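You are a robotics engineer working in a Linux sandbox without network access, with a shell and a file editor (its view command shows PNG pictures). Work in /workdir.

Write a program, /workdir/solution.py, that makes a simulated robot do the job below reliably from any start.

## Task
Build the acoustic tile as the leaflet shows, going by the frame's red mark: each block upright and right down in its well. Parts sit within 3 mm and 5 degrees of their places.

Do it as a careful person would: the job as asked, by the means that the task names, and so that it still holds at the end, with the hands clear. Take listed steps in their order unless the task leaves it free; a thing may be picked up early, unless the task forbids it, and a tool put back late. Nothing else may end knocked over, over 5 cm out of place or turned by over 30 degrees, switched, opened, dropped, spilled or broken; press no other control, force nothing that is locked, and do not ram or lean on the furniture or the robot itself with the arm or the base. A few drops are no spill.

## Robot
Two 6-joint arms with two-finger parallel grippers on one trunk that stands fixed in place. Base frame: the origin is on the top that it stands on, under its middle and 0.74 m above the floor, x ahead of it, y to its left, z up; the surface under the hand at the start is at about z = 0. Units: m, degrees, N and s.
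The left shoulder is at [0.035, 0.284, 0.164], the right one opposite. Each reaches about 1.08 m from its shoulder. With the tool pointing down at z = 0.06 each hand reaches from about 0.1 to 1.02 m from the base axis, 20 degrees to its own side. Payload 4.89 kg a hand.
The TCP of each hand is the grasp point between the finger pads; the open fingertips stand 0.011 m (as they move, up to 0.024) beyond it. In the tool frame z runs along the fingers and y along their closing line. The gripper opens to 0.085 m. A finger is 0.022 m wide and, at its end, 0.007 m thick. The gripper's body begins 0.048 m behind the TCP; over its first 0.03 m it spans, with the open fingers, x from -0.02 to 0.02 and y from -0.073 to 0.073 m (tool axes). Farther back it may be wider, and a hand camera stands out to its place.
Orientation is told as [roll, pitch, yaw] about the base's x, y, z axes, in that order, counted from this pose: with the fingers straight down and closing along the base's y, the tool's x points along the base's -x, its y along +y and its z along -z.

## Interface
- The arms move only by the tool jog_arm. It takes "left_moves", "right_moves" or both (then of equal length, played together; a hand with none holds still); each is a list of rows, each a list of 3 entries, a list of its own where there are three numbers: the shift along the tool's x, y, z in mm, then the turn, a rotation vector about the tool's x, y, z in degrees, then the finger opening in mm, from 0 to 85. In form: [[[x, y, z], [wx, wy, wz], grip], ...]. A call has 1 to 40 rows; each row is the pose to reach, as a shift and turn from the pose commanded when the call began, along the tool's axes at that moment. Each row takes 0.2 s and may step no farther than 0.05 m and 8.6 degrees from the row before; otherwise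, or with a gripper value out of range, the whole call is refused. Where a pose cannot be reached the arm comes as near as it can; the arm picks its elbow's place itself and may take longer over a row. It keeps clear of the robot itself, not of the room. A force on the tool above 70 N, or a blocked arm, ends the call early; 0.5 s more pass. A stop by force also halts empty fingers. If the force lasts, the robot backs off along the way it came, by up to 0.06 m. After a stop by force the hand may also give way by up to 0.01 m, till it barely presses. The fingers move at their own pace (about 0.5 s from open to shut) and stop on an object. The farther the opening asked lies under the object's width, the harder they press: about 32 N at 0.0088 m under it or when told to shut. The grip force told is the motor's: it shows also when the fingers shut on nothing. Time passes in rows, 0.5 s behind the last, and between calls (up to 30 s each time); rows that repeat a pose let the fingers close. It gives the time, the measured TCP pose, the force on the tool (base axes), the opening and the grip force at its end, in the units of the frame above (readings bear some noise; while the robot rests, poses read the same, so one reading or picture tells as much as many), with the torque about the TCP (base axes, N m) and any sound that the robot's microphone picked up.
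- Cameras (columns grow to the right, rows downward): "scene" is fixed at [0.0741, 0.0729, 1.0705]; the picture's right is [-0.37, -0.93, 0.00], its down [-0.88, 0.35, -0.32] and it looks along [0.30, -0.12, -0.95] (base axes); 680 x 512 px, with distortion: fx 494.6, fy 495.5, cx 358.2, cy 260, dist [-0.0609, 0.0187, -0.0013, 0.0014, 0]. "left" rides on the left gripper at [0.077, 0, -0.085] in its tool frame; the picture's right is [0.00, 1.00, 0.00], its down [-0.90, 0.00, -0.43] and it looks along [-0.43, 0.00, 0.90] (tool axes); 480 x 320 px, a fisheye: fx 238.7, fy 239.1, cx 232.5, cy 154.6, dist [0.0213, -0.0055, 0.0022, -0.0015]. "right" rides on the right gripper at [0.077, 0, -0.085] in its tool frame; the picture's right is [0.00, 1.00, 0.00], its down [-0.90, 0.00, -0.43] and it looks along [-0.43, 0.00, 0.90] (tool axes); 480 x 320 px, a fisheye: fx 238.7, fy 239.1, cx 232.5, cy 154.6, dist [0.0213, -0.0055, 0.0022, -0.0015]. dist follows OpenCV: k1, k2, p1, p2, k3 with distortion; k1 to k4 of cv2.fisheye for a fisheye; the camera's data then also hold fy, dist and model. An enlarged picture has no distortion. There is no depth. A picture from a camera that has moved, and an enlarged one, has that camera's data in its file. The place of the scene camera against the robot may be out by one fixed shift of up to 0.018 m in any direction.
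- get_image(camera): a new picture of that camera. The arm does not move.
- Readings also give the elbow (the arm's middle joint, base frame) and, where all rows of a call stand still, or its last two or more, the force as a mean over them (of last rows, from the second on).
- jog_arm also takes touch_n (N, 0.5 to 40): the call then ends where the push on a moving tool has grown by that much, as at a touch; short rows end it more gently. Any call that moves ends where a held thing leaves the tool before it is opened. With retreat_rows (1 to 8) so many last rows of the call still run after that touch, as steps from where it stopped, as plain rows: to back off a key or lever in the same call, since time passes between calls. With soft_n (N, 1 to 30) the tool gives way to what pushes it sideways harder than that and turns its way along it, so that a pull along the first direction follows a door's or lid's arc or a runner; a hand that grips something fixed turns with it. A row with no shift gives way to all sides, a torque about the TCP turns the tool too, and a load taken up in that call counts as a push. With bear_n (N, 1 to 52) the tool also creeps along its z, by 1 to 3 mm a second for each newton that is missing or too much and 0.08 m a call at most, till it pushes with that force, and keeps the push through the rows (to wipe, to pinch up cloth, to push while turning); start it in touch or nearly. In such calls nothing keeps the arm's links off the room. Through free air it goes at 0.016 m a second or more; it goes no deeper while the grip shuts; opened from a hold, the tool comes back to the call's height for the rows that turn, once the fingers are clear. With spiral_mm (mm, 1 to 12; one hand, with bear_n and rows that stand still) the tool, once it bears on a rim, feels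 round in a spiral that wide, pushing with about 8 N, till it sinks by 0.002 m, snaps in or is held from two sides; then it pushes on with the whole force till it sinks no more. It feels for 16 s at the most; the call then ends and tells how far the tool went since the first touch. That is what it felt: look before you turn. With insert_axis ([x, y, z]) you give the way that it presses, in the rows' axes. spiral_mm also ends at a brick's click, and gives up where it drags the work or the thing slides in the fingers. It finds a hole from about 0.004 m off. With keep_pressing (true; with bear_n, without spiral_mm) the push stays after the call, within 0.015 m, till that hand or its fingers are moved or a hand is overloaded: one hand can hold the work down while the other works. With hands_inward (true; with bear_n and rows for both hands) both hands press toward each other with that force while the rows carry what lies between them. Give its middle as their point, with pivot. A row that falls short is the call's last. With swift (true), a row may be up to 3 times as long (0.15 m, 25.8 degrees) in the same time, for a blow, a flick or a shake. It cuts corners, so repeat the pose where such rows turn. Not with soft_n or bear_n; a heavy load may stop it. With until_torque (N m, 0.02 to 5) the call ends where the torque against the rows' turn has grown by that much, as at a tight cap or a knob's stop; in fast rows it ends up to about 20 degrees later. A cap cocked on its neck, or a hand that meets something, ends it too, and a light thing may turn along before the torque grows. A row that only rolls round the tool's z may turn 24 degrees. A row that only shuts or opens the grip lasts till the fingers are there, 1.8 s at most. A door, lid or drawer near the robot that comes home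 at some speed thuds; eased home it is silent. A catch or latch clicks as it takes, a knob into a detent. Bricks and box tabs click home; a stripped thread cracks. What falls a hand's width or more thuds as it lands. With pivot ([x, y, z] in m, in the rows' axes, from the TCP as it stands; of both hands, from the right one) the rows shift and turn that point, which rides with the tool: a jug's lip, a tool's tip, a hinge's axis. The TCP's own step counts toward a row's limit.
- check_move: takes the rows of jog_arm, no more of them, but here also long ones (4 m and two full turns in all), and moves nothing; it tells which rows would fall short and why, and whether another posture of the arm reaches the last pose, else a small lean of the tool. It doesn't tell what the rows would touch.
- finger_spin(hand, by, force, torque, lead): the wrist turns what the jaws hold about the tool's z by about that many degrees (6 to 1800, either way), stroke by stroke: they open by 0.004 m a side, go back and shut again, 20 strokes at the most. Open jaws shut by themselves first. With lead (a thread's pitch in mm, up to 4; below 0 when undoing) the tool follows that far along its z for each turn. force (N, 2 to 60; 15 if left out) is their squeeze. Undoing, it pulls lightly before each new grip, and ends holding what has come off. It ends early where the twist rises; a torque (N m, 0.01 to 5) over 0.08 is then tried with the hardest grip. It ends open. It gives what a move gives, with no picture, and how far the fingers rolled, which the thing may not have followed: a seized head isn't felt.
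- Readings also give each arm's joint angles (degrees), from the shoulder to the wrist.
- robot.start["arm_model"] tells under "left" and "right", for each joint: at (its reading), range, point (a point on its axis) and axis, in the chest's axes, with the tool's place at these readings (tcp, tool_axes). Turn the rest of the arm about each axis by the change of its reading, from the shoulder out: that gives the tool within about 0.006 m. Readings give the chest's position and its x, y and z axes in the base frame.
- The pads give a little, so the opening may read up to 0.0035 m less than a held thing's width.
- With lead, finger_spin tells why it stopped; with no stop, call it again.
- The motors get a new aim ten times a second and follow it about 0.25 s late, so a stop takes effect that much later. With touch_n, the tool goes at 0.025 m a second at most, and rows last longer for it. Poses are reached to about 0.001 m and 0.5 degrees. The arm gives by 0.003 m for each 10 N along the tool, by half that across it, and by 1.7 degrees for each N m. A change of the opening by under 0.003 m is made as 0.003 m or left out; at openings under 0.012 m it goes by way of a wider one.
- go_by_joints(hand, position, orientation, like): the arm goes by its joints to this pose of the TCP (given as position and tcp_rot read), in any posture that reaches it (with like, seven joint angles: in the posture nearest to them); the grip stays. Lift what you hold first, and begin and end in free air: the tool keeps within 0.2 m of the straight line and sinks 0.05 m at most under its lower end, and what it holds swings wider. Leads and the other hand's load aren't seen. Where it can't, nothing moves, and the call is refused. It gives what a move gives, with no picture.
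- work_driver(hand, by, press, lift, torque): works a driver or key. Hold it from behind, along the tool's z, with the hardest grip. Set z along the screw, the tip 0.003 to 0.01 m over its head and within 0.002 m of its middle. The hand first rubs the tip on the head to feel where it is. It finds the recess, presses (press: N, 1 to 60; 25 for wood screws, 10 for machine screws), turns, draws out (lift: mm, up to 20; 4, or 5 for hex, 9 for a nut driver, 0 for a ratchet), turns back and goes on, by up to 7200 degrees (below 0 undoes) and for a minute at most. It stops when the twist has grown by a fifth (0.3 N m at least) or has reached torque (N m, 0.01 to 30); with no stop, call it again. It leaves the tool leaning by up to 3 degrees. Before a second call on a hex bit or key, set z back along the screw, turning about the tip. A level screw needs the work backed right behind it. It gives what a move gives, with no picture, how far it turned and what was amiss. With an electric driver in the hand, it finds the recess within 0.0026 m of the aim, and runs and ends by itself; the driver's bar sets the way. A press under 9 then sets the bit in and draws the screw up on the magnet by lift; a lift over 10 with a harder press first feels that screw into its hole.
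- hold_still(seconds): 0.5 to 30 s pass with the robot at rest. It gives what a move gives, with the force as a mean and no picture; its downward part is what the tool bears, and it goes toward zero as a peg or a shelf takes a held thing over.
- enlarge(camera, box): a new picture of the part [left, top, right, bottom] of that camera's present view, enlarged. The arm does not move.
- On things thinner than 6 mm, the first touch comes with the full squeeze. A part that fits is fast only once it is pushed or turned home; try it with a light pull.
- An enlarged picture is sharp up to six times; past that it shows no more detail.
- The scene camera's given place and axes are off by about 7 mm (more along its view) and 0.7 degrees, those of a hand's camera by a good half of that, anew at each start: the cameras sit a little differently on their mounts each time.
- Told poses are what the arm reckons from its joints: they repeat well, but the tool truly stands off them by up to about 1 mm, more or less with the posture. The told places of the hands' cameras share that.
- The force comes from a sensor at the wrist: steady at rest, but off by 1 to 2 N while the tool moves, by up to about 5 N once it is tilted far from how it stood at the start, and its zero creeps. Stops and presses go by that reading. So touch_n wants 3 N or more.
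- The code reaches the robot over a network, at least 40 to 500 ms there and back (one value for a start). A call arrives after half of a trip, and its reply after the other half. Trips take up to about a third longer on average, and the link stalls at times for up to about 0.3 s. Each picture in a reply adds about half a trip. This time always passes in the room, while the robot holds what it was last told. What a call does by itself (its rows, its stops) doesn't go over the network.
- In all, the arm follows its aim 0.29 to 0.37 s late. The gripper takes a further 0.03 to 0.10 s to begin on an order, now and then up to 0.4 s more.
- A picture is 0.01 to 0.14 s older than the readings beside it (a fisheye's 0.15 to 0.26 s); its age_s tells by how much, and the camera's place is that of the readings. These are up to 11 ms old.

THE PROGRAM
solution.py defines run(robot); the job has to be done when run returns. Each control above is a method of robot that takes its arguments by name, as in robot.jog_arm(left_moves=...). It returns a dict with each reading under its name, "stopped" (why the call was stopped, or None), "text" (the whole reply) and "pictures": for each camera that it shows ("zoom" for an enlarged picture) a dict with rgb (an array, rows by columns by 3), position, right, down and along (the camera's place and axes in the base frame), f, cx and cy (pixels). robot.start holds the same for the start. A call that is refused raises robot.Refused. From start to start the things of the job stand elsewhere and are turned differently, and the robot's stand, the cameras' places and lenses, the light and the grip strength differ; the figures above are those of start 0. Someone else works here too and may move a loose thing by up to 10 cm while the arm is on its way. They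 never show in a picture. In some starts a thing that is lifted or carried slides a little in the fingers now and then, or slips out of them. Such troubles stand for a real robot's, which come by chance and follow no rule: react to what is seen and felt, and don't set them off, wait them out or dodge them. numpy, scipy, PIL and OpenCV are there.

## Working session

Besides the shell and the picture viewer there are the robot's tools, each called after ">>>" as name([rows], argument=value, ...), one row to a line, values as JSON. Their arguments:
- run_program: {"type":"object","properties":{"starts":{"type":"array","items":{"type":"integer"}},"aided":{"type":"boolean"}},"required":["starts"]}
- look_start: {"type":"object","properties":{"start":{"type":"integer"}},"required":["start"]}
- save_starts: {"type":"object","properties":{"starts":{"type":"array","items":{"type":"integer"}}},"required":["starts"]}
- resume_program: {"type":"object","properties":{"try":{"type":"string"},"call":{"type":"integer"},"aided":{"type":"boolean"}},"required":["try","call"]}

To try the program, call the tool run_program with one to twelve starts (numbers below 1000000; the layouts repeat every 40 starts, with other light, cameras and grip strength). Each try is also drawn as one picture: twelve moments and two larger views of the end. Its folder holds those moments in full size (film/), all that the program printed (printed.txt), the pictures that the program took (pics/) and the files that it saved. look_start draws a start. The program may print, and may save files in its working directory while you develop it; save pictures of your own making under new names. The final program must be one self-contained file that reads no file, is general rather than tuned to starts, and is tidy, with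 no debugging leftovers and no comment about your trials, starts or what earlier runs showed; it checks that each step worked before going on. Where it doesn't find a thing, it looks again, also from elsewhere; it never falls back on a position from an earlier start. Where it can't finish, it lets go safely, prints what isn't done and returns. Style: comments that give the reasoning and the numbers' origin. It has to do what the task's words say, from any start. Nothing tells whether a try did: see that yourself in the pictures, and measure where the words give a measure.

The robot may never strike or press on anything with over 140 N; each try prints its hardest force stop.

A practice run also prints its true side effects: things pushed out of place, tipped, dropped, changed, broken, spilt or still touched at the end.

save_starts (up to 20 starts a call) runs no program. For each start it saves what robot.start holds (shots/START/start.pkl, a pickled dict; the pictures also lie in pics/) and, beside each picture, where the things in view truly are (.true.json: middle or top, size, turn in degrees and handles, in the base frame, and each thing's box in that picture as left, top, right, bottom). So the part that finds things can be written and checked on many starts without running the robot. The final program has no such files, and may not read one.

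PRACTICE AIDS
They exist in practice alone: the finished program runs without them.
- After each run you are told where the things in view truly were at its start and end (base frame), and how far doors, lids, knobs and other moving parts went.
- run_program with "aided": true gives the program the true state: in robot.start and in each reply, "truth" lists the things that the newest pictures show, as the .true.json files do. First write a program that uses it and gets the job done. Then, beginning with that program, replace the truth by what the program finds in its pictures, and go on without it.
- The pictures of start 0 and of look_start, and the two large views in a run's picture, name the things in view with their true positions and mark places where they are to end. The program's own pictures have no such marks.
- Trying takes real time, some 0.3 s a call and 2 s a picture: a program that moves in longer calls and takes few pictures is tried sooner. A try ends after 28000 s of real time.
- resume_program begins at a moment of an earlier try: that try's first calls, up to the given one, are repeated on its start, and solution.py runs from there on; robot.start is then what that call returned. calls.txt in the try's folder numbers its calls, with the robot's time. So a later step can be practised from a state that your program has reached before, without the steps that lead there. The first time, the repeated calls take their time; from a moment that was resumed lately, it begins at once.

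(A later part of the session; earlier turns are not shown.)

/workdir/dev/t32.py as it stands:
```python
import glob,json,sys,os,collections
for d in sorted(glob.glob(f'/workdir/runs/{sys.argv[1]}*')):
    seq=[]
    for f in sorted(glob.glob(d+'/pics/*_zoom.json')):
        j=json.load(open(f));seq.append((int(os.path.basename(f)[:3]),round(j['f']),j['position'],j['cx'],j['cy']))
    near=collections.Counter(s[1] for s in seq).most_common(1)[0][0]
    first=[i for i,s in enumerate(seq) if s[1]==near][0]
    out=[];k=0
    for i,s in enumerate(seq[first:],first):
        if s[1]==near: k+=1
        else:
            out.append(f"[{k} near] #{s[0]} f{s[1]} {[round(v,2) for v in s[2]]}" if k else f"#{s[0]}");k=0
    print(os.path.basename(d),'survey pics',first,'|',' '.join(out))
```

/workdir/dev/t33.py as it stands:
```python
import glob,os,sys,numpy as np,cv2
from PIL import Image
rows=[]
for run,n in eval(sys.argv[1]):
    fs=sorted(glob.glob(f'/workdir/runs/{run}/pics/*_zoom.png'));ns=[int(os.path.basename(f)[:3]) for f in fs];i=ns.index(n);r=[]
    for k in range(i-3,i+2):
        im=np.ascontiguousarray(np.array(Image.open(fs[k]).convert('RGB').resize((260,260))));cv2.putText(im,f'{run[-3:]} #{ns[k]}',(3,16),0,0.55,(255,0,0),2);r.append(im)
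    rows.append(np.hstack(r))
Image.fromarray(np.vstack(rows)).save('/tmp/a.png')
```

>>> run_program(starts=[219,225,234,213,214,215,216,217,218,228,236,238])

```text
start 219: the program ran to its end; ended at 580 s after 350 calls; force stops 0; side effects: none; picture: runs/019_start219/film.png
truly, at the start (base frame, m): cream block middle [0.29, 0.26, 0.02], turned -85.0 degrees; cream block middle [0.213, 0.34, 0.02], turned -90.0 degrees; cream block middle [0.29, -0.28, 0.02], turned -84.0 degrees; cream block middle [0.213, -0.44, 0.02], turned -95.0 degrees; orange block middle [0.29, 0.34, 0.03], turned -89.0 degrees; orange block middle [0.213, 0.18, 0.03], turned -91.0 degrees; orange block middle [0.29, -0.44, 0.03], turned -86.0 degrees; orange block middle [0.213, -0.28, 0.03], turned -94.0 degrees; blue block middle [0.367, 0.26, 0.04], turned -86.0 degrees; blue block middle [0.29, 0.18, 0.04], turned -89.0 degrees; blue block middle [0.367, -0.28, 0.04], turned -85.0 degrees; blue block middle [0.29, -0.36, 0.04], turned -90.0 degrees; brown block middle [0.367, 0.34, 0.05], turned -91.0 degrees; brown block middle [0.367, 0.18, 0.05], turned -87.0 degrees; brown block middle [0.367, -0.36, 0.05], turned -84.0 degrees; brown block middle [0.367, -0.44, 0.05], turned -92.0 degrees
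truly, at the end (base frame, m): cream block middle [0.268, 0.016, 0.031], turned -89.0 degrees; cream block middle [0.312, -0.028, 0.031], turned -90.0 degrees; cream block middle [0.224, -0.117, 0.031], turned -89.0 degrees; cream block middle [0.357, -0.072, 0.031], turned -89.0 degrees; orange block middle [0.357, 0.016, 0.041], turned -90.0 degrees; orange block middle [0.223, -0.028, 0.041], turned -89.0 degrees; orange block middle [0.268, -0.072, 0.041], turned -90.0 degrees; orange block middle [0.312, -0.117, 0.041], turned -89.0 degrees; blue block middle [0.268, -0.028, 0.051], turned -90.0 degrees; blue block middle [0.312, 0.016, 0.051], turned -90.0 degrees; blue block middle [0.223, -0.072, 0.051], turned -89.0 degrees; blue block middle [0.357, -0.116, 0.051], turned -89.0 degrees; brown block middle [0.223, 0.016, 0.061], turned -90.0 degrees; brown block middle [0.357, -0.028, 0.061], turned -90.0 degrees; brown block middle [0.268, -0.117, 0.061], turned -90.0 degrees; brown block middle [0.313, -0.073, 0.061], turned -90.0 degrees
The tile is built: all 16 blocks were seen upright and right down in their wells.

start 225: the program ran to its end; ended at 556 s after 340 calls; force stops 0; side effects: none; picture: runs/019_start225/film.png
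truly, at the start (base frame, m): cream block middle [0.29, 0.26, 0.02], turned -85.0 degrees; cream block middle [0.213, 0.34, 0.02], turned -90.0 degrees; cream block middle [0.29, -0.28, 0.02], turned -84.0 degrees; orange block middle [0.29, 0.34, 0.03], turned -89.0 degrees; orange block middle [0.213, 0.18, 0.03], turned -91.0 degrees; orange block middle [0.29, -0.44, 0.03], turned -86.0 degrees; orange block middle [0.213, -0.28, 0.03], turned -94.0 degrees; blue block middle [0.367, 0.26, 0.04], turned -86.0 degrees; blue block middle [0.29, 0.18, 0.04], turned -89.0 degrees; blue block middle [0.367, -0.28, 0.04], turned -85.0 degrees; blue block middle [0.29, -0.36, 0.04], turned -90.0 degrees; brown block middle [0.367, 0.34, 0.05], turned -91.0 degrees; brown block middle [0.367, 0.18, 0.05], turned -87.0 degrees; brown block middle [0.367, -0.36, 0.05], turned -84.0 degrees; brown block middle [0.367, -0.44, 0.05], turned -92.0 degrees; tile leaflet middle [0.582, 0.008, 0.133], turned -89.0 degrees
truly, at the end (base frame, m): cream block middle [0.268, 0.016, 0.031], turned -90.0 degrees; cream block middle [0.312, -0.028, 0.031], turned -90.0 degrees; cream block middle [0.223, -0.117, 0.031], turned -90.0 degrees; cream block middle [0.357, -0.072, 0.031], turned -90.0 degrees; orange block middle [0.357, 0.016, 0.041], turned -90.0 degrees; orange block middle [0.223, -0.028, 0.041], turned -91.0 degrees; orange block middle [0.268, -0.072, 0.041], turned -90.0 degrees; orange block middle [0.312, -0.117, 0.041], turned -90.0 degrees; blue block middle [0.268, -0.028, 0.051], turned -91.0 degrees; blue block middle [0.312, 0.016, 0.051], turned -90.0 degrees; blue block middle [0.224, -0.072, 0.051], turned -90.0 degrees; blue block middle [0.357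, -0.116, 0.051], turned -90.0 degrees; brown block middle [0.223, 0.017, 0.061], turned -91.0 degrees; brown block middle [0.356, -0.027, 0.061], turned -90.0 degrees; brown block middle [0.267, -0.117, 0.061], turned -90.0 degrees; brown block middle [0.312, -0.073, 0.061], turned -90.0 degrees
The tile is built: all 16 blocks were seen upright and right down in their wells.

start 234: the program ran to its end; ended at 628 s after 343 calls; force stops 0; side effects: none; picture: runs/019_start234/film.png
truly, at the start (base frame, m): cream block middle [0.29, 0.26, 0.02], turned -85.0 degrees; cream block middle [0.213, 0.34, 0.02], turned -90.0 degrees; cream block middle [0.291, -0.283, 0.02], turned -83.0 degrees; cream block middle [0.217, -0.444, 0.02], turned -94.0 degrees; orange block middle [0.29, 0.34, 0.03], turned -89.0 degrees; orange block middle [0.213, 0.18, 0.03], turned -91.0 degrees; orange block middle [0.294, -0.443, 0.03], turned -86.0 degrees; orange block middle [0.214, -0.284, 0.03], turned -93.0 degrees; blue block middle [0.367, 0.26, 0.04], turned -86.0 degrees; blue block middle [0.29, 0.18, 0.04], turned -89.0 degrees; blue block middle [0.368, -0.282, 0.04], turned -84.0 degrees; blue block middle [0.293, -0.363, 0.04], turned -89.0 degrees; brown block middle [0.383, 0.325, 0.05], turned 52.0 degrees; brown block middle [0.367, 0.18, 0.05], turned -87.0 degrees; brown block middle [0.37, -0.362, 0.05], turned -83.0 degrees; brown block middle [0.371, -0.442, 0.05], turned -91.0 degrees
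truly, at the end (base frame, m): cream block middle [0.268, 0.017, 0.031], turned -90.0 degrees; cream block middle [0.312, -0.028, 0.031], turned -91.0 degrees; cream block middle [0.223, -0.117, 0.031], turned -90.0 degrees; cream block middle [0.357, -0.073, 0.031], turned -90.0 degrees; orange block middle [0.356, 0.016, 0.041], turned -90.0 degrees; orange block middle [0.223, -0.028, 0.041], turned -90.0 degrees; orange block middle [0.312, -0.117, 0.041], turned -90.0 degrees; orange block middle [0.267, -0.073, 0.041], turned -90.0 degrees; blue block middle [0.267, -0.027, 0.051], turned -90.0 degrees; blue block middle [0.312, 0.016, 0.051], turned -91.0 degrees; blue block middle [0.223, -0.072, 0.051], turned -90.0 degrees; blue block middle [0.356, -0.117, 0.051], turned -90.0 degrees; brown block middle [0.224, 0.016, 0.061], turned 90.0 degrees; brown block middle [0.357, -0.028, 0.061], turned -91.0 degrees; brown block middle [0.268, -0.116, 0.061], turned -90.0 degrees; brown block middle [0.312, -0.073, 0.061], turned -90.0 degrees
The tile is built: all 16 blocks were seen upright and right down in their wells.

start 213: the program ran to its end; ended at 585 s after 345 calls; force stops 0; side effects: none; picture: runs/019_start213/film.png
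truly, at the start (base frame, m): cream block middle [0.34, 0.31, 0.02], turned -85.0 degrees; cream block middle [0.263, 0.39, 0.02], turned -90.0 degrees; cream block middle [0.34, -0.23, 0.02], turned -84.0 degrees; cream block middle [0.263, -0.39, 0.02], turned -95.0 degrees; orange block middle [0.34, 0.39, 0.03], turned -89.0 degrees; orange block middle [0.263, 0.23, 0.03], turned -91.0 degrees; orange block middle [0.34, -0.39, 0.03], turned -86.0 degrees; orange block middle [0.263, -0.23, 0.03], turned -94.0 degrees; blue block middle [0.417, 0.31, 0.04], turned -86.0 degrees; blue block middle [0.34, 0.23, 0.04], turned -89.0 degrees; blue block middle [0.417, -0.23, 0.04], turned -85.0 degrees; blue block middle [0.34, -0.31, 0.04], turned -90.0 degrees; brown block middle [0.417, 0.39, 0.05], turned -91.0 degrees; brown block middle [0.417, 0.23, 0.05], turned -87.0 degrees; brown block middle [0.417, -0.31, 0.05], turned -84.0 degrees; brown block middle [0.417, -0.39, 0.05], turned -92.0 degrees
truly, at the end (base frame, m): cream block middle [0.318, 0.067, 0.031], turned -90.0 degrees; cream block middle [0.362, 0.022, 0.031], turned -91.0 degrees; cream block middle [0.406, -0.023, 0.031], turned -90.0 degrees; cream block middle [0.273, -0.067, 0.031], turned -91.0 degrees; orange block middle [0.407, 0.066, 0.041], turned -90.0 degrees; orange block middle [0.274, 0.022, 0.041], turned -91.0 degrees; orange block middle [0.318, -0.022, 0.041], turned -91.0 degrees; orange block middle [0.362, -0.067, 0.041], turned -90.0 degrees; blue block middle [0.317, 0.022, 0.051], turned -90.0 degrees; blue block middle [0.363, 0.067, 0.051], turned -90.0 degrees; blue block middle [0.273, -0.022, 0.051], turned -91.0 degrees; blue block middle [0.407,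 -0.067, 0.051], turned -91.0 degrees; brown block middle [0.274, 0.066, 0.061], turned -91.0 degrees; brown block middle [0.407, 0.022, 0.061], turned -90.0 degrees; brown block middle [0.317, -0.067, 0.061], turned -90.0 degrees; brown block middle [0.362, -0.023, 0.061], turned -90.0 degrees
The tile is built: all 16 blocks were seen upright and right down in their wells.

start 214: the program ran to its end; ended at 609 s after 348 calls; force stops 0; side effects: none; picture: runs/019_start214/film.png
truly, at the start (base frame, m): cream block middle [0.34, 0.26, 0.02], turned -85.0 degrees; cream block middle [0.263, 0.34, 0.02], turned -90.0 degrees; cream block middle [0.34, -0.28, 0.02], turned -84.0 degrees; cream block middle [0.263, -0.44, 0.02], turned -95.0 degrees; orange block middle [0.34, 0.34, 0.03], turned -89.0 degrees; orange block middle [0.263, 0.18, 0.03], turned -91.0 degrees; orange block middle [0.34, -0.44, 0.03], turned -86.0 degrees; orange block middle [0.263, -0.28, 0.03], turned -94.0 degrees; blue block middle [0.417, 0.26, 0.04], turned -86.0 degrees; blue block middle [0.34, 0.18, 0.04], turned -89.0 degrees; blue block middle [0.417, -0.28, 0.04], turned -85.0 degrees; blue block middle [0.34, -0.36, 0.04], turned -90.0 degrees; brown block middle [0.417, 0.34, 0.05], turned -91.0 degrees; brown block middle [0.417, 0.18, 0.05], turned -87.0 degrees; brown block middle [0.417, -0.36, 0.05], turned -84.0 degrees; brown block middle [0.417, -0.44, 0.05], turned -92.0 degrees
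truly, at the end (base frame, m): cream block middle [0.318, 0.016, 0.031], turned -89.0 degrees; cream block middle [0.363, -0.027, 0.031], turned -90.0 degrees; cream block middle [0.406, -0.072, 0.031], turned -90.0 degrees; cream block middle [0.273, -0.117, 0.031], turned -91.0 degrees; orange block middle [0.407, 0.017, 0.041], turned -90.0 degrees; orange block middle [0.273, -0.027, 0.041], turned -89.0 degrees; orange block middle [0.317, -0.073, 0.041], turned -91.0 degrees; orange block middle [0.362, -0.117, 0.041], turned -90.0 degrees; blue block middle [0.317, -0.028, 0.051], turned -90.0 degrees; blue block middle [0.362, 0.017, 0.051], turned -90.0 degrees; blue block middle [0.273, -0.072, 0.051], turned -90.0 degrees; blue block middle [0.406, -0.117, 0.051], turned -90.0 degrees; brown block middle [0.273, 0.017, 0.061], turned -90.0 degrees; brown block middle [0.407, -0.028, 0.061], turned -90.0 degrees; brown block middle [0.318, -0.117, 0.061], turned -90.0 degrees; brown block middle [0.362, -0.073, 0.061], turned -90.0 degrees
The tile is built: all 16 blocks were seen upright and right down in their wells.

start 215: the program ran to its end; ended at 617 s after 338 calls; force stops 0; side effects: none; picture: runs/019_start215/film.png
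truly, at the start (base frame, m): cream block middle [0.34, 0.31, 0.02], turned -85.0 degrees; cream block middle [0.263, 0.39, 0.02], turned -90.0 degrees; cream block middle [0.34, -0.23, 0.02], turned -84.0 degrees; cream block middle [0.263, -0.39, 0.02], turned -95.0 degrees; orange block middle [0.34, 0.39, 0.03], turned -89.0 degrees; orange block middle [0.263, 0.23, 0.03], turned -91.0 degrees; orange block middle [0.34, -0.39, 0.03], turned -86.0 degrees; orange block middle [0.263, -0.23, 0.03], turned -94.0 degrees; blue block middle [0.417, 0.31, 0.04], turned -86.0 degrees; blue block middle [0.34, 0.23, 0.04], turned -89.0 degrees; blue block middle [0.417, -0.23, 0.04], turned -85.0 degrees; blue block middle [0.34, -0.31, 0.04], turned -90.0 degrees; brown block middle [0.417, 0.39, 0.05], turned -91.0 degrees; brown block middle [0.417, 0.23, 0.05], turned -87.0 degrees; brown block middle [0.417, -0.31, 0.05], turned -84.0 degrees; brown block middle [0.417, -0.39, 0.05], turned -92.0 degrees
truly, at the end (base frame, m): cream block middle [0.318, 0.066, 0.031], turned -90.0 degrees; cream block middle [0.363, 0.022, 0.031], turned -90.0 degrees; cream block middle [0.406, -0.022, 0.031], turned -90.0 degrees; cream block middle [0.273, -0.067, 0.031], turned -91.0 degrees; orange block middle [0.407, 0.066, 0.041], turned -89.0 degrees; orange block middle [0.274, 0.022, 0.041], turned -90.0 degrees; orange block middle [0.318, -0.022, 0.041], turned -90.0 degrees; orange block middle [0.362, -0.066, 0.041], turned -90.0 degrees; blue block middle [0.318, 0.022, 0.051], turned -90.0 degrees; blue block middle [0.362, 0.066, 0.051], turned -90.0 degrees; blue block middle [0.273, -0.023, 0.051], turned -90.0 degrees; blue block middle [0.406,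 -0.066, 0.051], turned -89.0 degrees; brown block middle [0.273, 0.066, 0.061], turned -90.0 degrees; brown block middle [0.406, 0.022, 0.061], turned -91.0 degrees; brown block middle [0.317, -0.067, 0.061], turned -90.0 degrees; brown block middle [0.362, -0.023, 0.061], turned -90.0 degrees
The tile is built: all 16 blocks were seen upright and right down in their wells.

start 216: the program ran to its end; ended at 574 s after 341 calls; force stops 0; side effects: none; picture: runs/019_start216/film.png
truly, at the start (base frame, m): cream block middle [0.34, 0.31, 0.02], turned -85.0 degrees; cream block middle [0.263, 0.39, 0.02], turned -90.0 degrees; cream block middle [0.34, -0.23, 0.02], turned -84.0 degrees; cream block middle [0.263, -0.39, 0.02], turned -95.0 degrees; orange block middle [0.34, 0.39, 0.03], turned -89.0 degrees; orange block middle [0.263, 0.23, 0.03], turned -91.0 degrees; orange block middle [0.34, -0.39, 0.03], turned -86.0 degrees; orange block middle [0.263, -0.23, 0.03], turned -94.0 degrees; blue block middle [0.417, 0.31, 0.04], turned -86.0 degrees; blue block middle [0.34, 0.23, 0.04], turned -89.0 degrees; blue block middle [0.417, -0.23, 0.04], turned -85.0 degrees; blue block middle [0.34, -0.31, 0.04], turned -90.0 degrees; brown block middle [0.428, 0.419, 0.05], turned 180.0 degrees; brown block middle [0.417, 0.23, 0.05], turned -87.0 degrees; brown block middle [0.417, -0.31, 0.05], turned -84.0 degrees; brown block middle [0.417, -0.39, 0.05], turned -92.0 degrees
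truly, at the end (base frame, m): cream block middle [0.317, 0.067, 0.031], turned -90.0 degrees; cream block middle [0.362, 0.022, 0.031], turned -90.0 degrees; cream block middle [0.407, -0.022, 0.031], turned -90.0 degrees; cream block middle [0.273, -0.067, 0.031], turned -91.0 degrees; orange block middle [0.407, 0.066, 0.041], turned -90.0 degrees; orange block middle [0.274, 0.022, 0.041], turned -91.0 degrees; orange block middle [0.317, -0.023, 0.041], turned -91.0 degrees; orange block middle [0.362, -0.067, 0.041], turned -90.0 degrees; blue block middle [0.318, 0.022, 0.051], turned -90.0 degrees; blue block middle [0.363, 0.067, 0.051], turned -90.0 degrees; blue block middle [0.274, -0.023, 0.051], turned -90.0 degrees; blue block middle [0.406, -0.067, 0.051], turned -90.0 degrees; brown block middle [0.274, 0.066, 0.061], turned 180.0 degrees; brown block middle [0.406, 0.022, 0.061], turned -90.0 degrees; brown block middle [0.318, -0.067, 0.061], turned -90.0 degrees; brown block middle [0.362, -0.023, 0.061], turned -91.0 degrees
The tile is built: all 16 blocks were seen upright and right down in their wells.

start 217: the program ran to its end; ended at 557 s after 343 calls; force stops 0; side effects: none; picture: runs/019_start217/film.png
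truly, at the start (base frame, m): cream block middle [0.34, 0.31, 0.02], turned -85.0 degrees; cream block middle [0.263, 0.39, 0.02], turned -90.0 degrees; cream block middle [0.34, -0.23, 0.02], turned -84.0 degrees; cream block middle [0.263, -0.39, 0.02], turned -95.0 degrees; orange block middle [0.34, 0.39, 0.03], turned -89.0 degrees; orange block middle [0.263, 0.23, 0.03], turned -91.0 degrees; orange block middle [0.34, -0.39, 0.03], turned -86.0 degrees; orange block middle [0.263, -0.23, 0.03], turned -94.0 degrees; blue block middle [0.417, 0.31, 0.04], turned -86.0 degrees; blue block middle [0.34, 0.23, 0.04], turned -89.0 degrees; blue block middle [0.417, -0.23, 0.04], turned -85.0 degrees; blue block middle [0.34, -0.31, 0.04], turned -90.0 degrees; brown block middle [0.417, 0.39, 0.05], turned -91.0 degrees; brown block middle [0.417, 0.23, 0.05], turned -87.0 degrees; brown block middle [0.417, -0.31, 0.05], turned -84.0 degrees; brown block middle [0.417, -0.39, 0.05], turned -92.0 degrees
truly, at the end (base frame, m): cream block middle [0.318, 0.067, 0.031], turned -89.0 degrees; cream block middle [0.362, 0.023, 0.031], turned -89.0 degrees; cream block middle [0.407, -0.022, 0.031], turned -89.0 degrees; cream block middle [0.273, -0.067, 0.031], turned -90.0 degrees; orange block middle [0.406, 0.067, 0.041], turned -89.0 degrees; orange block middle [0.273, 0.022, 0.041], turned -90.0 degrees; orange block middle [0.318, -0.022, 0.041], turned -90.0 degrees; orange block middle [0.362, -0.067, 0.041], turned -90.0 degrees; blue block middle [0.317, 0.022, 0.051], turned -90.0 degrees; blue block middle [0.362, 0.066, 0.051], turned -90.0 degrees; blue block middle [0.274, -0.022, 0.051], turned -90.0 degrees; blue block middle [0.407,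 -0.067, 0.051], turned -89.0 degrees; brown block middle [0.273, 0.067, 0.061], turned -90.0 degrees; brown block middle [0.407, 0.022, 0.061], turned -90.0 degrees; brown block middle [0.318, -0.066, 0.061], turned -89.0 degrees; brown block middle [0.362, -0.023, 0.061], turned -90.0 degrees
The tile is built: all 16 blocks were seen upright and right down in their wells.

start 218: the program ran to its end; ended at 602 s after 346 calls; force stops 0; side effects: none; picture: runs/019_start218/film.png
truly, at the start (base frame, m): cream block middle [0.34, 0.36, 0.02], turned -85.0 degrees; cream block middle [0.263, 0.44, 0.02], turned -90.0 degrees; cream block middle [0.34, -0.18, 0.02], turned -84.0 degrees; cream block middle [0.263, -0.34, 0.02], turned -95.0 degrees; orange block middle [0.34, 0.44, 0.03], turned -89.0 degrees; orange block middle [0.263, 0.28, 0.03], turned -92.0 degrees; orange block middle [0.34, -0.34, 0.03], turned -86.0 degrees; orange block middle [0.263, -0.18, 0.03], turned -94.0 degrees; blue block middle [0.417, 0.36, 0.04], turned -86.0 degrees; blue block middle [0.34, 0.28, 0.04], turned -89.0 degrees; blue block middle [0.417, -0.18, 0.04], turned -85.0 degrees; blue block middle [0.34, -0.26, 0.04], turned -90.0 degrees; brown block middle [0.417, 0.44, 0.05], turned -91.0 degrees; brown block middle [0.417, 0.28, 0.05], turned -87.0 degrees; brown block middle [0.417, -0.26, 0.05], turned -84.0 degrees; brown block middle [0.417, -0.34, 0.05], turned -92.0 degrees
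truly, at the end (base frame, m): cream block middle [0.317, 0.117, 0.031], turned -90.0 degrees; cream block middle [0.362, 0.072, 0.031], turned -90.0 degrees; cream block middle [0.407, 0.028, 0.031], turned -90.0 degrees; cream block middle [0.274, -0.017, 0.031], turned -91.0 degrees; orange block middle [0.407, 0.117, 0.041], turned -89.0 degrees; orange block middle [0.273, 0.072, 0.041], turned -90.0 degrees; orange block middle [0.318, 0.028, 0.041], turned -90.0 degrees; orange block middle [0.362, -0.017, 0.041], turned -89.0 degrees; blue block middle [0.318, 0.072, 0.051], turned -89.0 degrees; blue block middle [0.363, 0.117, 0.051], turned -90.0 degrees; blue block middle [0.273, 0.027, 0.051], turned -90.0 degrees; blue block middle [0.407, -0.017, 0.051], turned -90.0 degrees; brown block middle [0.273, 0.117, 0.061], turned -90.0 degrees; brown block middle [0.407, 0.072, 0.061], turned -90.0 degrees; brown block middle [0.318, -0.017, 0.061], turned -90.0 degrees; brown block middle [0.363, 0.027, 0.061], turned -90.0 degrees
The tile is built: all 16 blocks were seen upright and right down in their wells.

start 228: the program ran to its end; ended at 535 s after 336 calls; force stops 0; side effects: none; picture: runs/019_start228/film.png
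truly, at the start (base frame, m): cream block middle [0.34, 0.36, 0.02], turned -85.0 degrees; cream block middle [0.263, 0.44, 0.02], turned -90.0 degrees; cream block middle [0.34, -0.18, 0.02], turned -84.0 degrees; cream block middle [0.263, -0.34, 0.02], turned -95.0 degrees; orange block middle [0.34, 0.44, 0.03], turned -89.0 degrees; orange block middle [0.263, 0.28, 0.03], turned -92.0 degrees; orange block middle [0.34, -0.34, 0.03], turned -86.0 degrees; orange block middle [0.263, -0.18, 0.03], turned -94.0 degrees; blue block middle [0.417, 0.36, 0.04], turned -86.0 degrees; blue block middle [0.34, 0.28, 0.04], turned -89.0 degrees; blue block middle [0.417, -0.18, 0.04], turned -85.0 degrees; blue block middle [0.34, -0.26, 0.04], turned -90.0 degrees; brown block middle [0.417, 0.44, 0.05], turned -91.0 degrees; brown block middle [0.417, 0.28, 0.05], turned -87.0 degrees; brown block middle [0.417, -0.26, 0.05], turned -84.0 degrees; brown block middle [0.417, -0.34, 0.05], turned -92.0 degrees
truly, at the end (base frame, m): cream block middle [0.318, 0.116, 0.031], turned -91.0 degrees; cream block middle [0.362, 0.072, 0.031], turned -90.0 degrees; cream block middle [0.407, 0.027, 0.031], turned -90.0 degrees; cream block middle [0.273, -0.017, 0.031], turned -91.0 degrees; orange block middle [0.407, 0.116, 0.041], turned -90.0 degrees; orange block middle [0.273, 0.072, 0.041], turned -90.0 degrees; orange block middle [0.318, 0.027, 0.041], turned -90.0 degrees; orange block middle [0.362, -0.017, 0.041], turned -90.0 degrees; blue block middle [0.317, 0.072, 0.051], turned -90.0 degrees; blue block middle [0.363, 0.116, 0.051], turned -91.0 degrees; blue block middle [0.273, 0.027, 0.051], turned -90.0 degrees; blue block middle [0.407, -0.017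, 0.051], turned -90.0 degrees; brown block middle [0.273, 0.116, 0.061], turned -90.0 degrees; brown block middle [0.406, 0.071, 0.061], turned -90.0 degrees; brown block middle [0.317, -0.017, 0.061], turned -90.0 degrees; brown block middle [0.362, 0.027, 0.061], turned -90.0 degrees
The tile is built: all 16 blocks were seen upright and right down in their wells.

start 236: the program ran to its end; ended at 650 s after 337 calls; force stops 0; side effects: none; picture: runs/019_start236/film.png
truly, at the start (base frame, m): cream block middle [0.34, 0.31, 0.02], turned -85.0 degrees; cream block middle [0.263, 0.39, 0.02], turned -90.0 degrees; cream block middle [0.34, -0.23, 0.02], turned -84.0 degrees; cream block middle [0.263, -0.39, 0.02], turned -95.0 degrees; orange block middle [0.34, 0.39, 0.03], turned -89.0 degrees; orange block middle [0.263, 0.23, 0.03], turned -92.0 degrees; orange block middle [0.34, -0.39, 0.03], turned -86.0 degrees; orange block middle [0.263, -0.23, 0.03], turned -94.0 degrees; blue block middle [0.417, 0.31, 0.04], turned -86.0 degrees; blue block middle [0.34, 0.23, 0.04], turned -89.0 degrees; blue block middle [0.417, -0.23, 0.04], turned -85.0 degrees; blue block middle [0.34, -0.31, 0.04], turned -90.0 degrees; brown block middle [0.417, 0.39, 0.05], turned -91.0 degrees; brown block middle [0.417, 0.23, 0.05], turned -87.0 degrees; brown block middle [0.417, -0.31, 0.05], turned -84.0 degrees; brown block middle [0.417, -0.39, 0.05], turned -92.0 degrees
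truly, at the end (base frame, m): cream block middle [0.318, 0.066, 0.031], turned -91.0 degrees; cream block middle [0.362, 0.022, 0.031], turned -90.0 degrees; cream block middle [0.407, -0.023, 0.031], turned -89.0 degrees; cream block middle [0.273, -0.067, 0.031], turned -91.0 degrees; orange block middle [0.407, 0.067, 0.041], turned -90.0 degrees; orange block middle [0.274, 0.022, 0.041], turned -90.0 degrees; orange block middle [0.317, -0.022, 0.041], turned -90.0 degrees; orange block middle [0.362, -0.067, 0.041], turned -90.0 degrees; blue block middle [0.318, 0.022, 0.051], turned -90.0 degrees; blue block middle [0.362, 0.066, 0.051], turned -90.0 degrees; blue block middle [0.273, -0.023, 0.051], turned -90.0 degrees; blue block middle [0.407, -0.068, 0.051], turned -90.0 degrees; brown block middle [0.273, 0.066, 0.061], turned -90.0 degrees; brown block middle [0.406, 0.022, 0.061], turned -90.0 degrees; brown block middle [0.318, -0.067, 0.061], turned -90.0 degrees; brown block middle [0.362, -0.022, 0.061], turned -89.0 degrees
The tile is built: all 16 blocks were seen upright and right down in their wells.

start 238: the program ran to its end; ended at 602 s after 362 calls; force stops 0; side effects: none; picture: runs/019_start238/film.png
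truly, at the start (base frame, m): cream block middle [0.34, 0.41, 0.02], turned -85.0 degrees; cream block middle [0.263, 0.49, 0.02], turned -90.0 degrees; cream block middle [0.34, -0.13, 0.02], turned -84.0 degrees; cream block middle [0.263, -0.29, 0.02], turned -95.0 degrees; orange block middle [0.34, 0.49, 0.03], turned -89.0 degrees; orange block middle [0.263, 0.33, 0.03], turned -92.0 degrees; orange block middle [0.34, -0.29, 0.03], turned -86.0 degrees; orange block middle [0.263, -0.13, 0.03], turned -94.0 degrees; blue block middle [0.417, 0.41, 0.04], turned -86.0 degrees; blue block middle [0.34, 0.33, 0.04], turned -89.0 degrees; blue block middle [0.417, -0.13, 0.04], turned -85.0 degrees; blue block middle [0.34, -0.21, 0.04], turned -90.0 degrees; brown block middle [0.417, 0.49, 0.05], turned -91.0 degrees; brown block middle [0.417, 0.33, 0.05], turned -87.0 degrees; brown block middle [0.417, -0.21, 0.05], turned -84.0 degrees; brown block middle [0.417, -0.29, 0.05], turned -92.0 degrees
truly, at the end (base frame, m): cream block middle [0.318, 0.166, 0.031], turned -90.0 degrees; cream block middle [0.363, 0.121, 0.031], turned -90.0 degrees; cream block middle [0.407, 0.077, 0.031], turned -91.0 degrees; cream block middle [0.273, 0.033, 0.031], turned -90.0 degrees; orange block middle [0.407, 0.166, 0.041], turned -91.0 degrees; orange block middle [0.274, 0.122, 0.041], turned -91.0 degrees; orange block middle [0.318, 0.078, 0.041], turned -91.0 degrees; orange block middle [0.362, 0.033, 0.041], turned -90.0 degrees; blue block middle [0.318, 0.121, 0.051], turned -91.0 degrees; blue block middle [0.363, 0.166, 0.051], turned -91.0 degrees; blue block middle [0.274, 0.078, 0.051], turned -90.0 degrees; blue block middle [0.407, 0.033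, 0.051], turned -91.0 degrees; brown block middle [0.274, 0.167, 0.061], turned -90.0 degrees; brown block middle [0.408, 0.121, 0.061], turned -90.0 degrees; brown block middle [0.318, 0.033, 0.061], turned -91.0 degrees; brown block middle [0.362, 0.078, 0.061], turned -90.0 degrees
The tile is built: all 16 blocks were seen upright and right down in their wells.
```

```bash
cd /workdir && python3 dev/t32.py 019 | cut -c1-220; cmp solution.py runs/019_start238/solution.py && cmp solution.py runs/018_start201/solution.py && echo same file; L=$(python3 dev/t32.py 019 | python3 -c "
import sys,re
print([(l.split()[0],int(n)) for l in sys.stdin for n in re.findall(r'#(\d+) f213',l)]+[('018_start205',0)][:0])"); echo $L; python3 dev/t33.py "$L"
```

```text
019_start213 survey pics 10 | [64 near] #379 f346 [0.32, 0.0, 0.3] #382 #385 #388
019_start214 survey pics 10 | [64 near] #384 f346 [0.32, -0.05, 0.3] #387 #390 #393
019_start215 survey pics 10 | [64 near] #373 f346 [0.32, -0.0, 0.31] #377 #380 #383
019_start216 survey pics 10 | [64 near] #375 f346 [0.32, -0.0, 0.31] #378 #381 #384
019_start217 survey pics 10 | [64 near] #375 f346 [0.32, -0.0, 0.31] #379 #382 #385
019_start218 survey pics 10 | [64 near] #381 f346 [0.32, 0.05, 0.3] #384 #387 #390
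019_start219 survey pics 10 | [64 near] #383 f346 [0.27, -0.05, 0.3] #386 #389 #392
019_start225 survey pics 10 | [64 near] #373 f346 [0.28, -0.05, 0.3] #376 #380 #383
019_start228 survey pics 10 | [64 near] #368 f346 [0.32, 0.05, 0.3] #371 #375 #378
019_start234 survey pics 10 | [64 near] #380 f346 [0.27, -0.05, 0.3] #383 #387 #390
019_start236 survey pics 10 | [64 near] #373 f346 [0.32, -0.0, 0.3] #376 #379 #382
019_start238 survey pics 10 | [10 near] #100 f213 [0.22, 0.49, 0.3] #104 [57 near] #396 f346 [0.32, 0.1, 0.31] #399 #402 #405
same file
[('019_start238', 100)]
```

View /tmp/a.png

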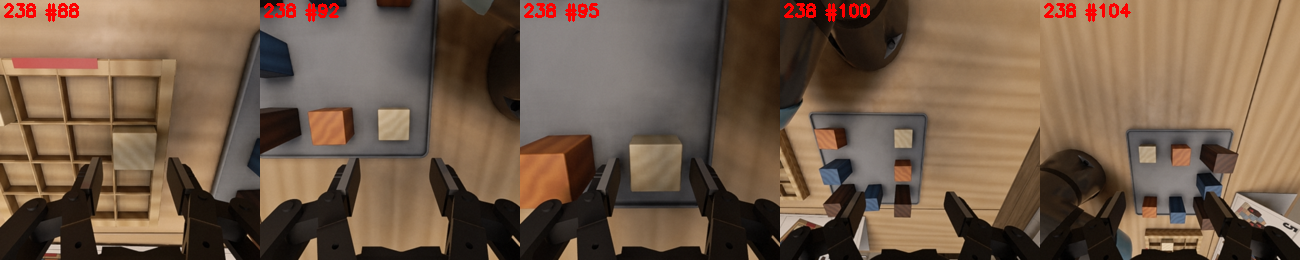

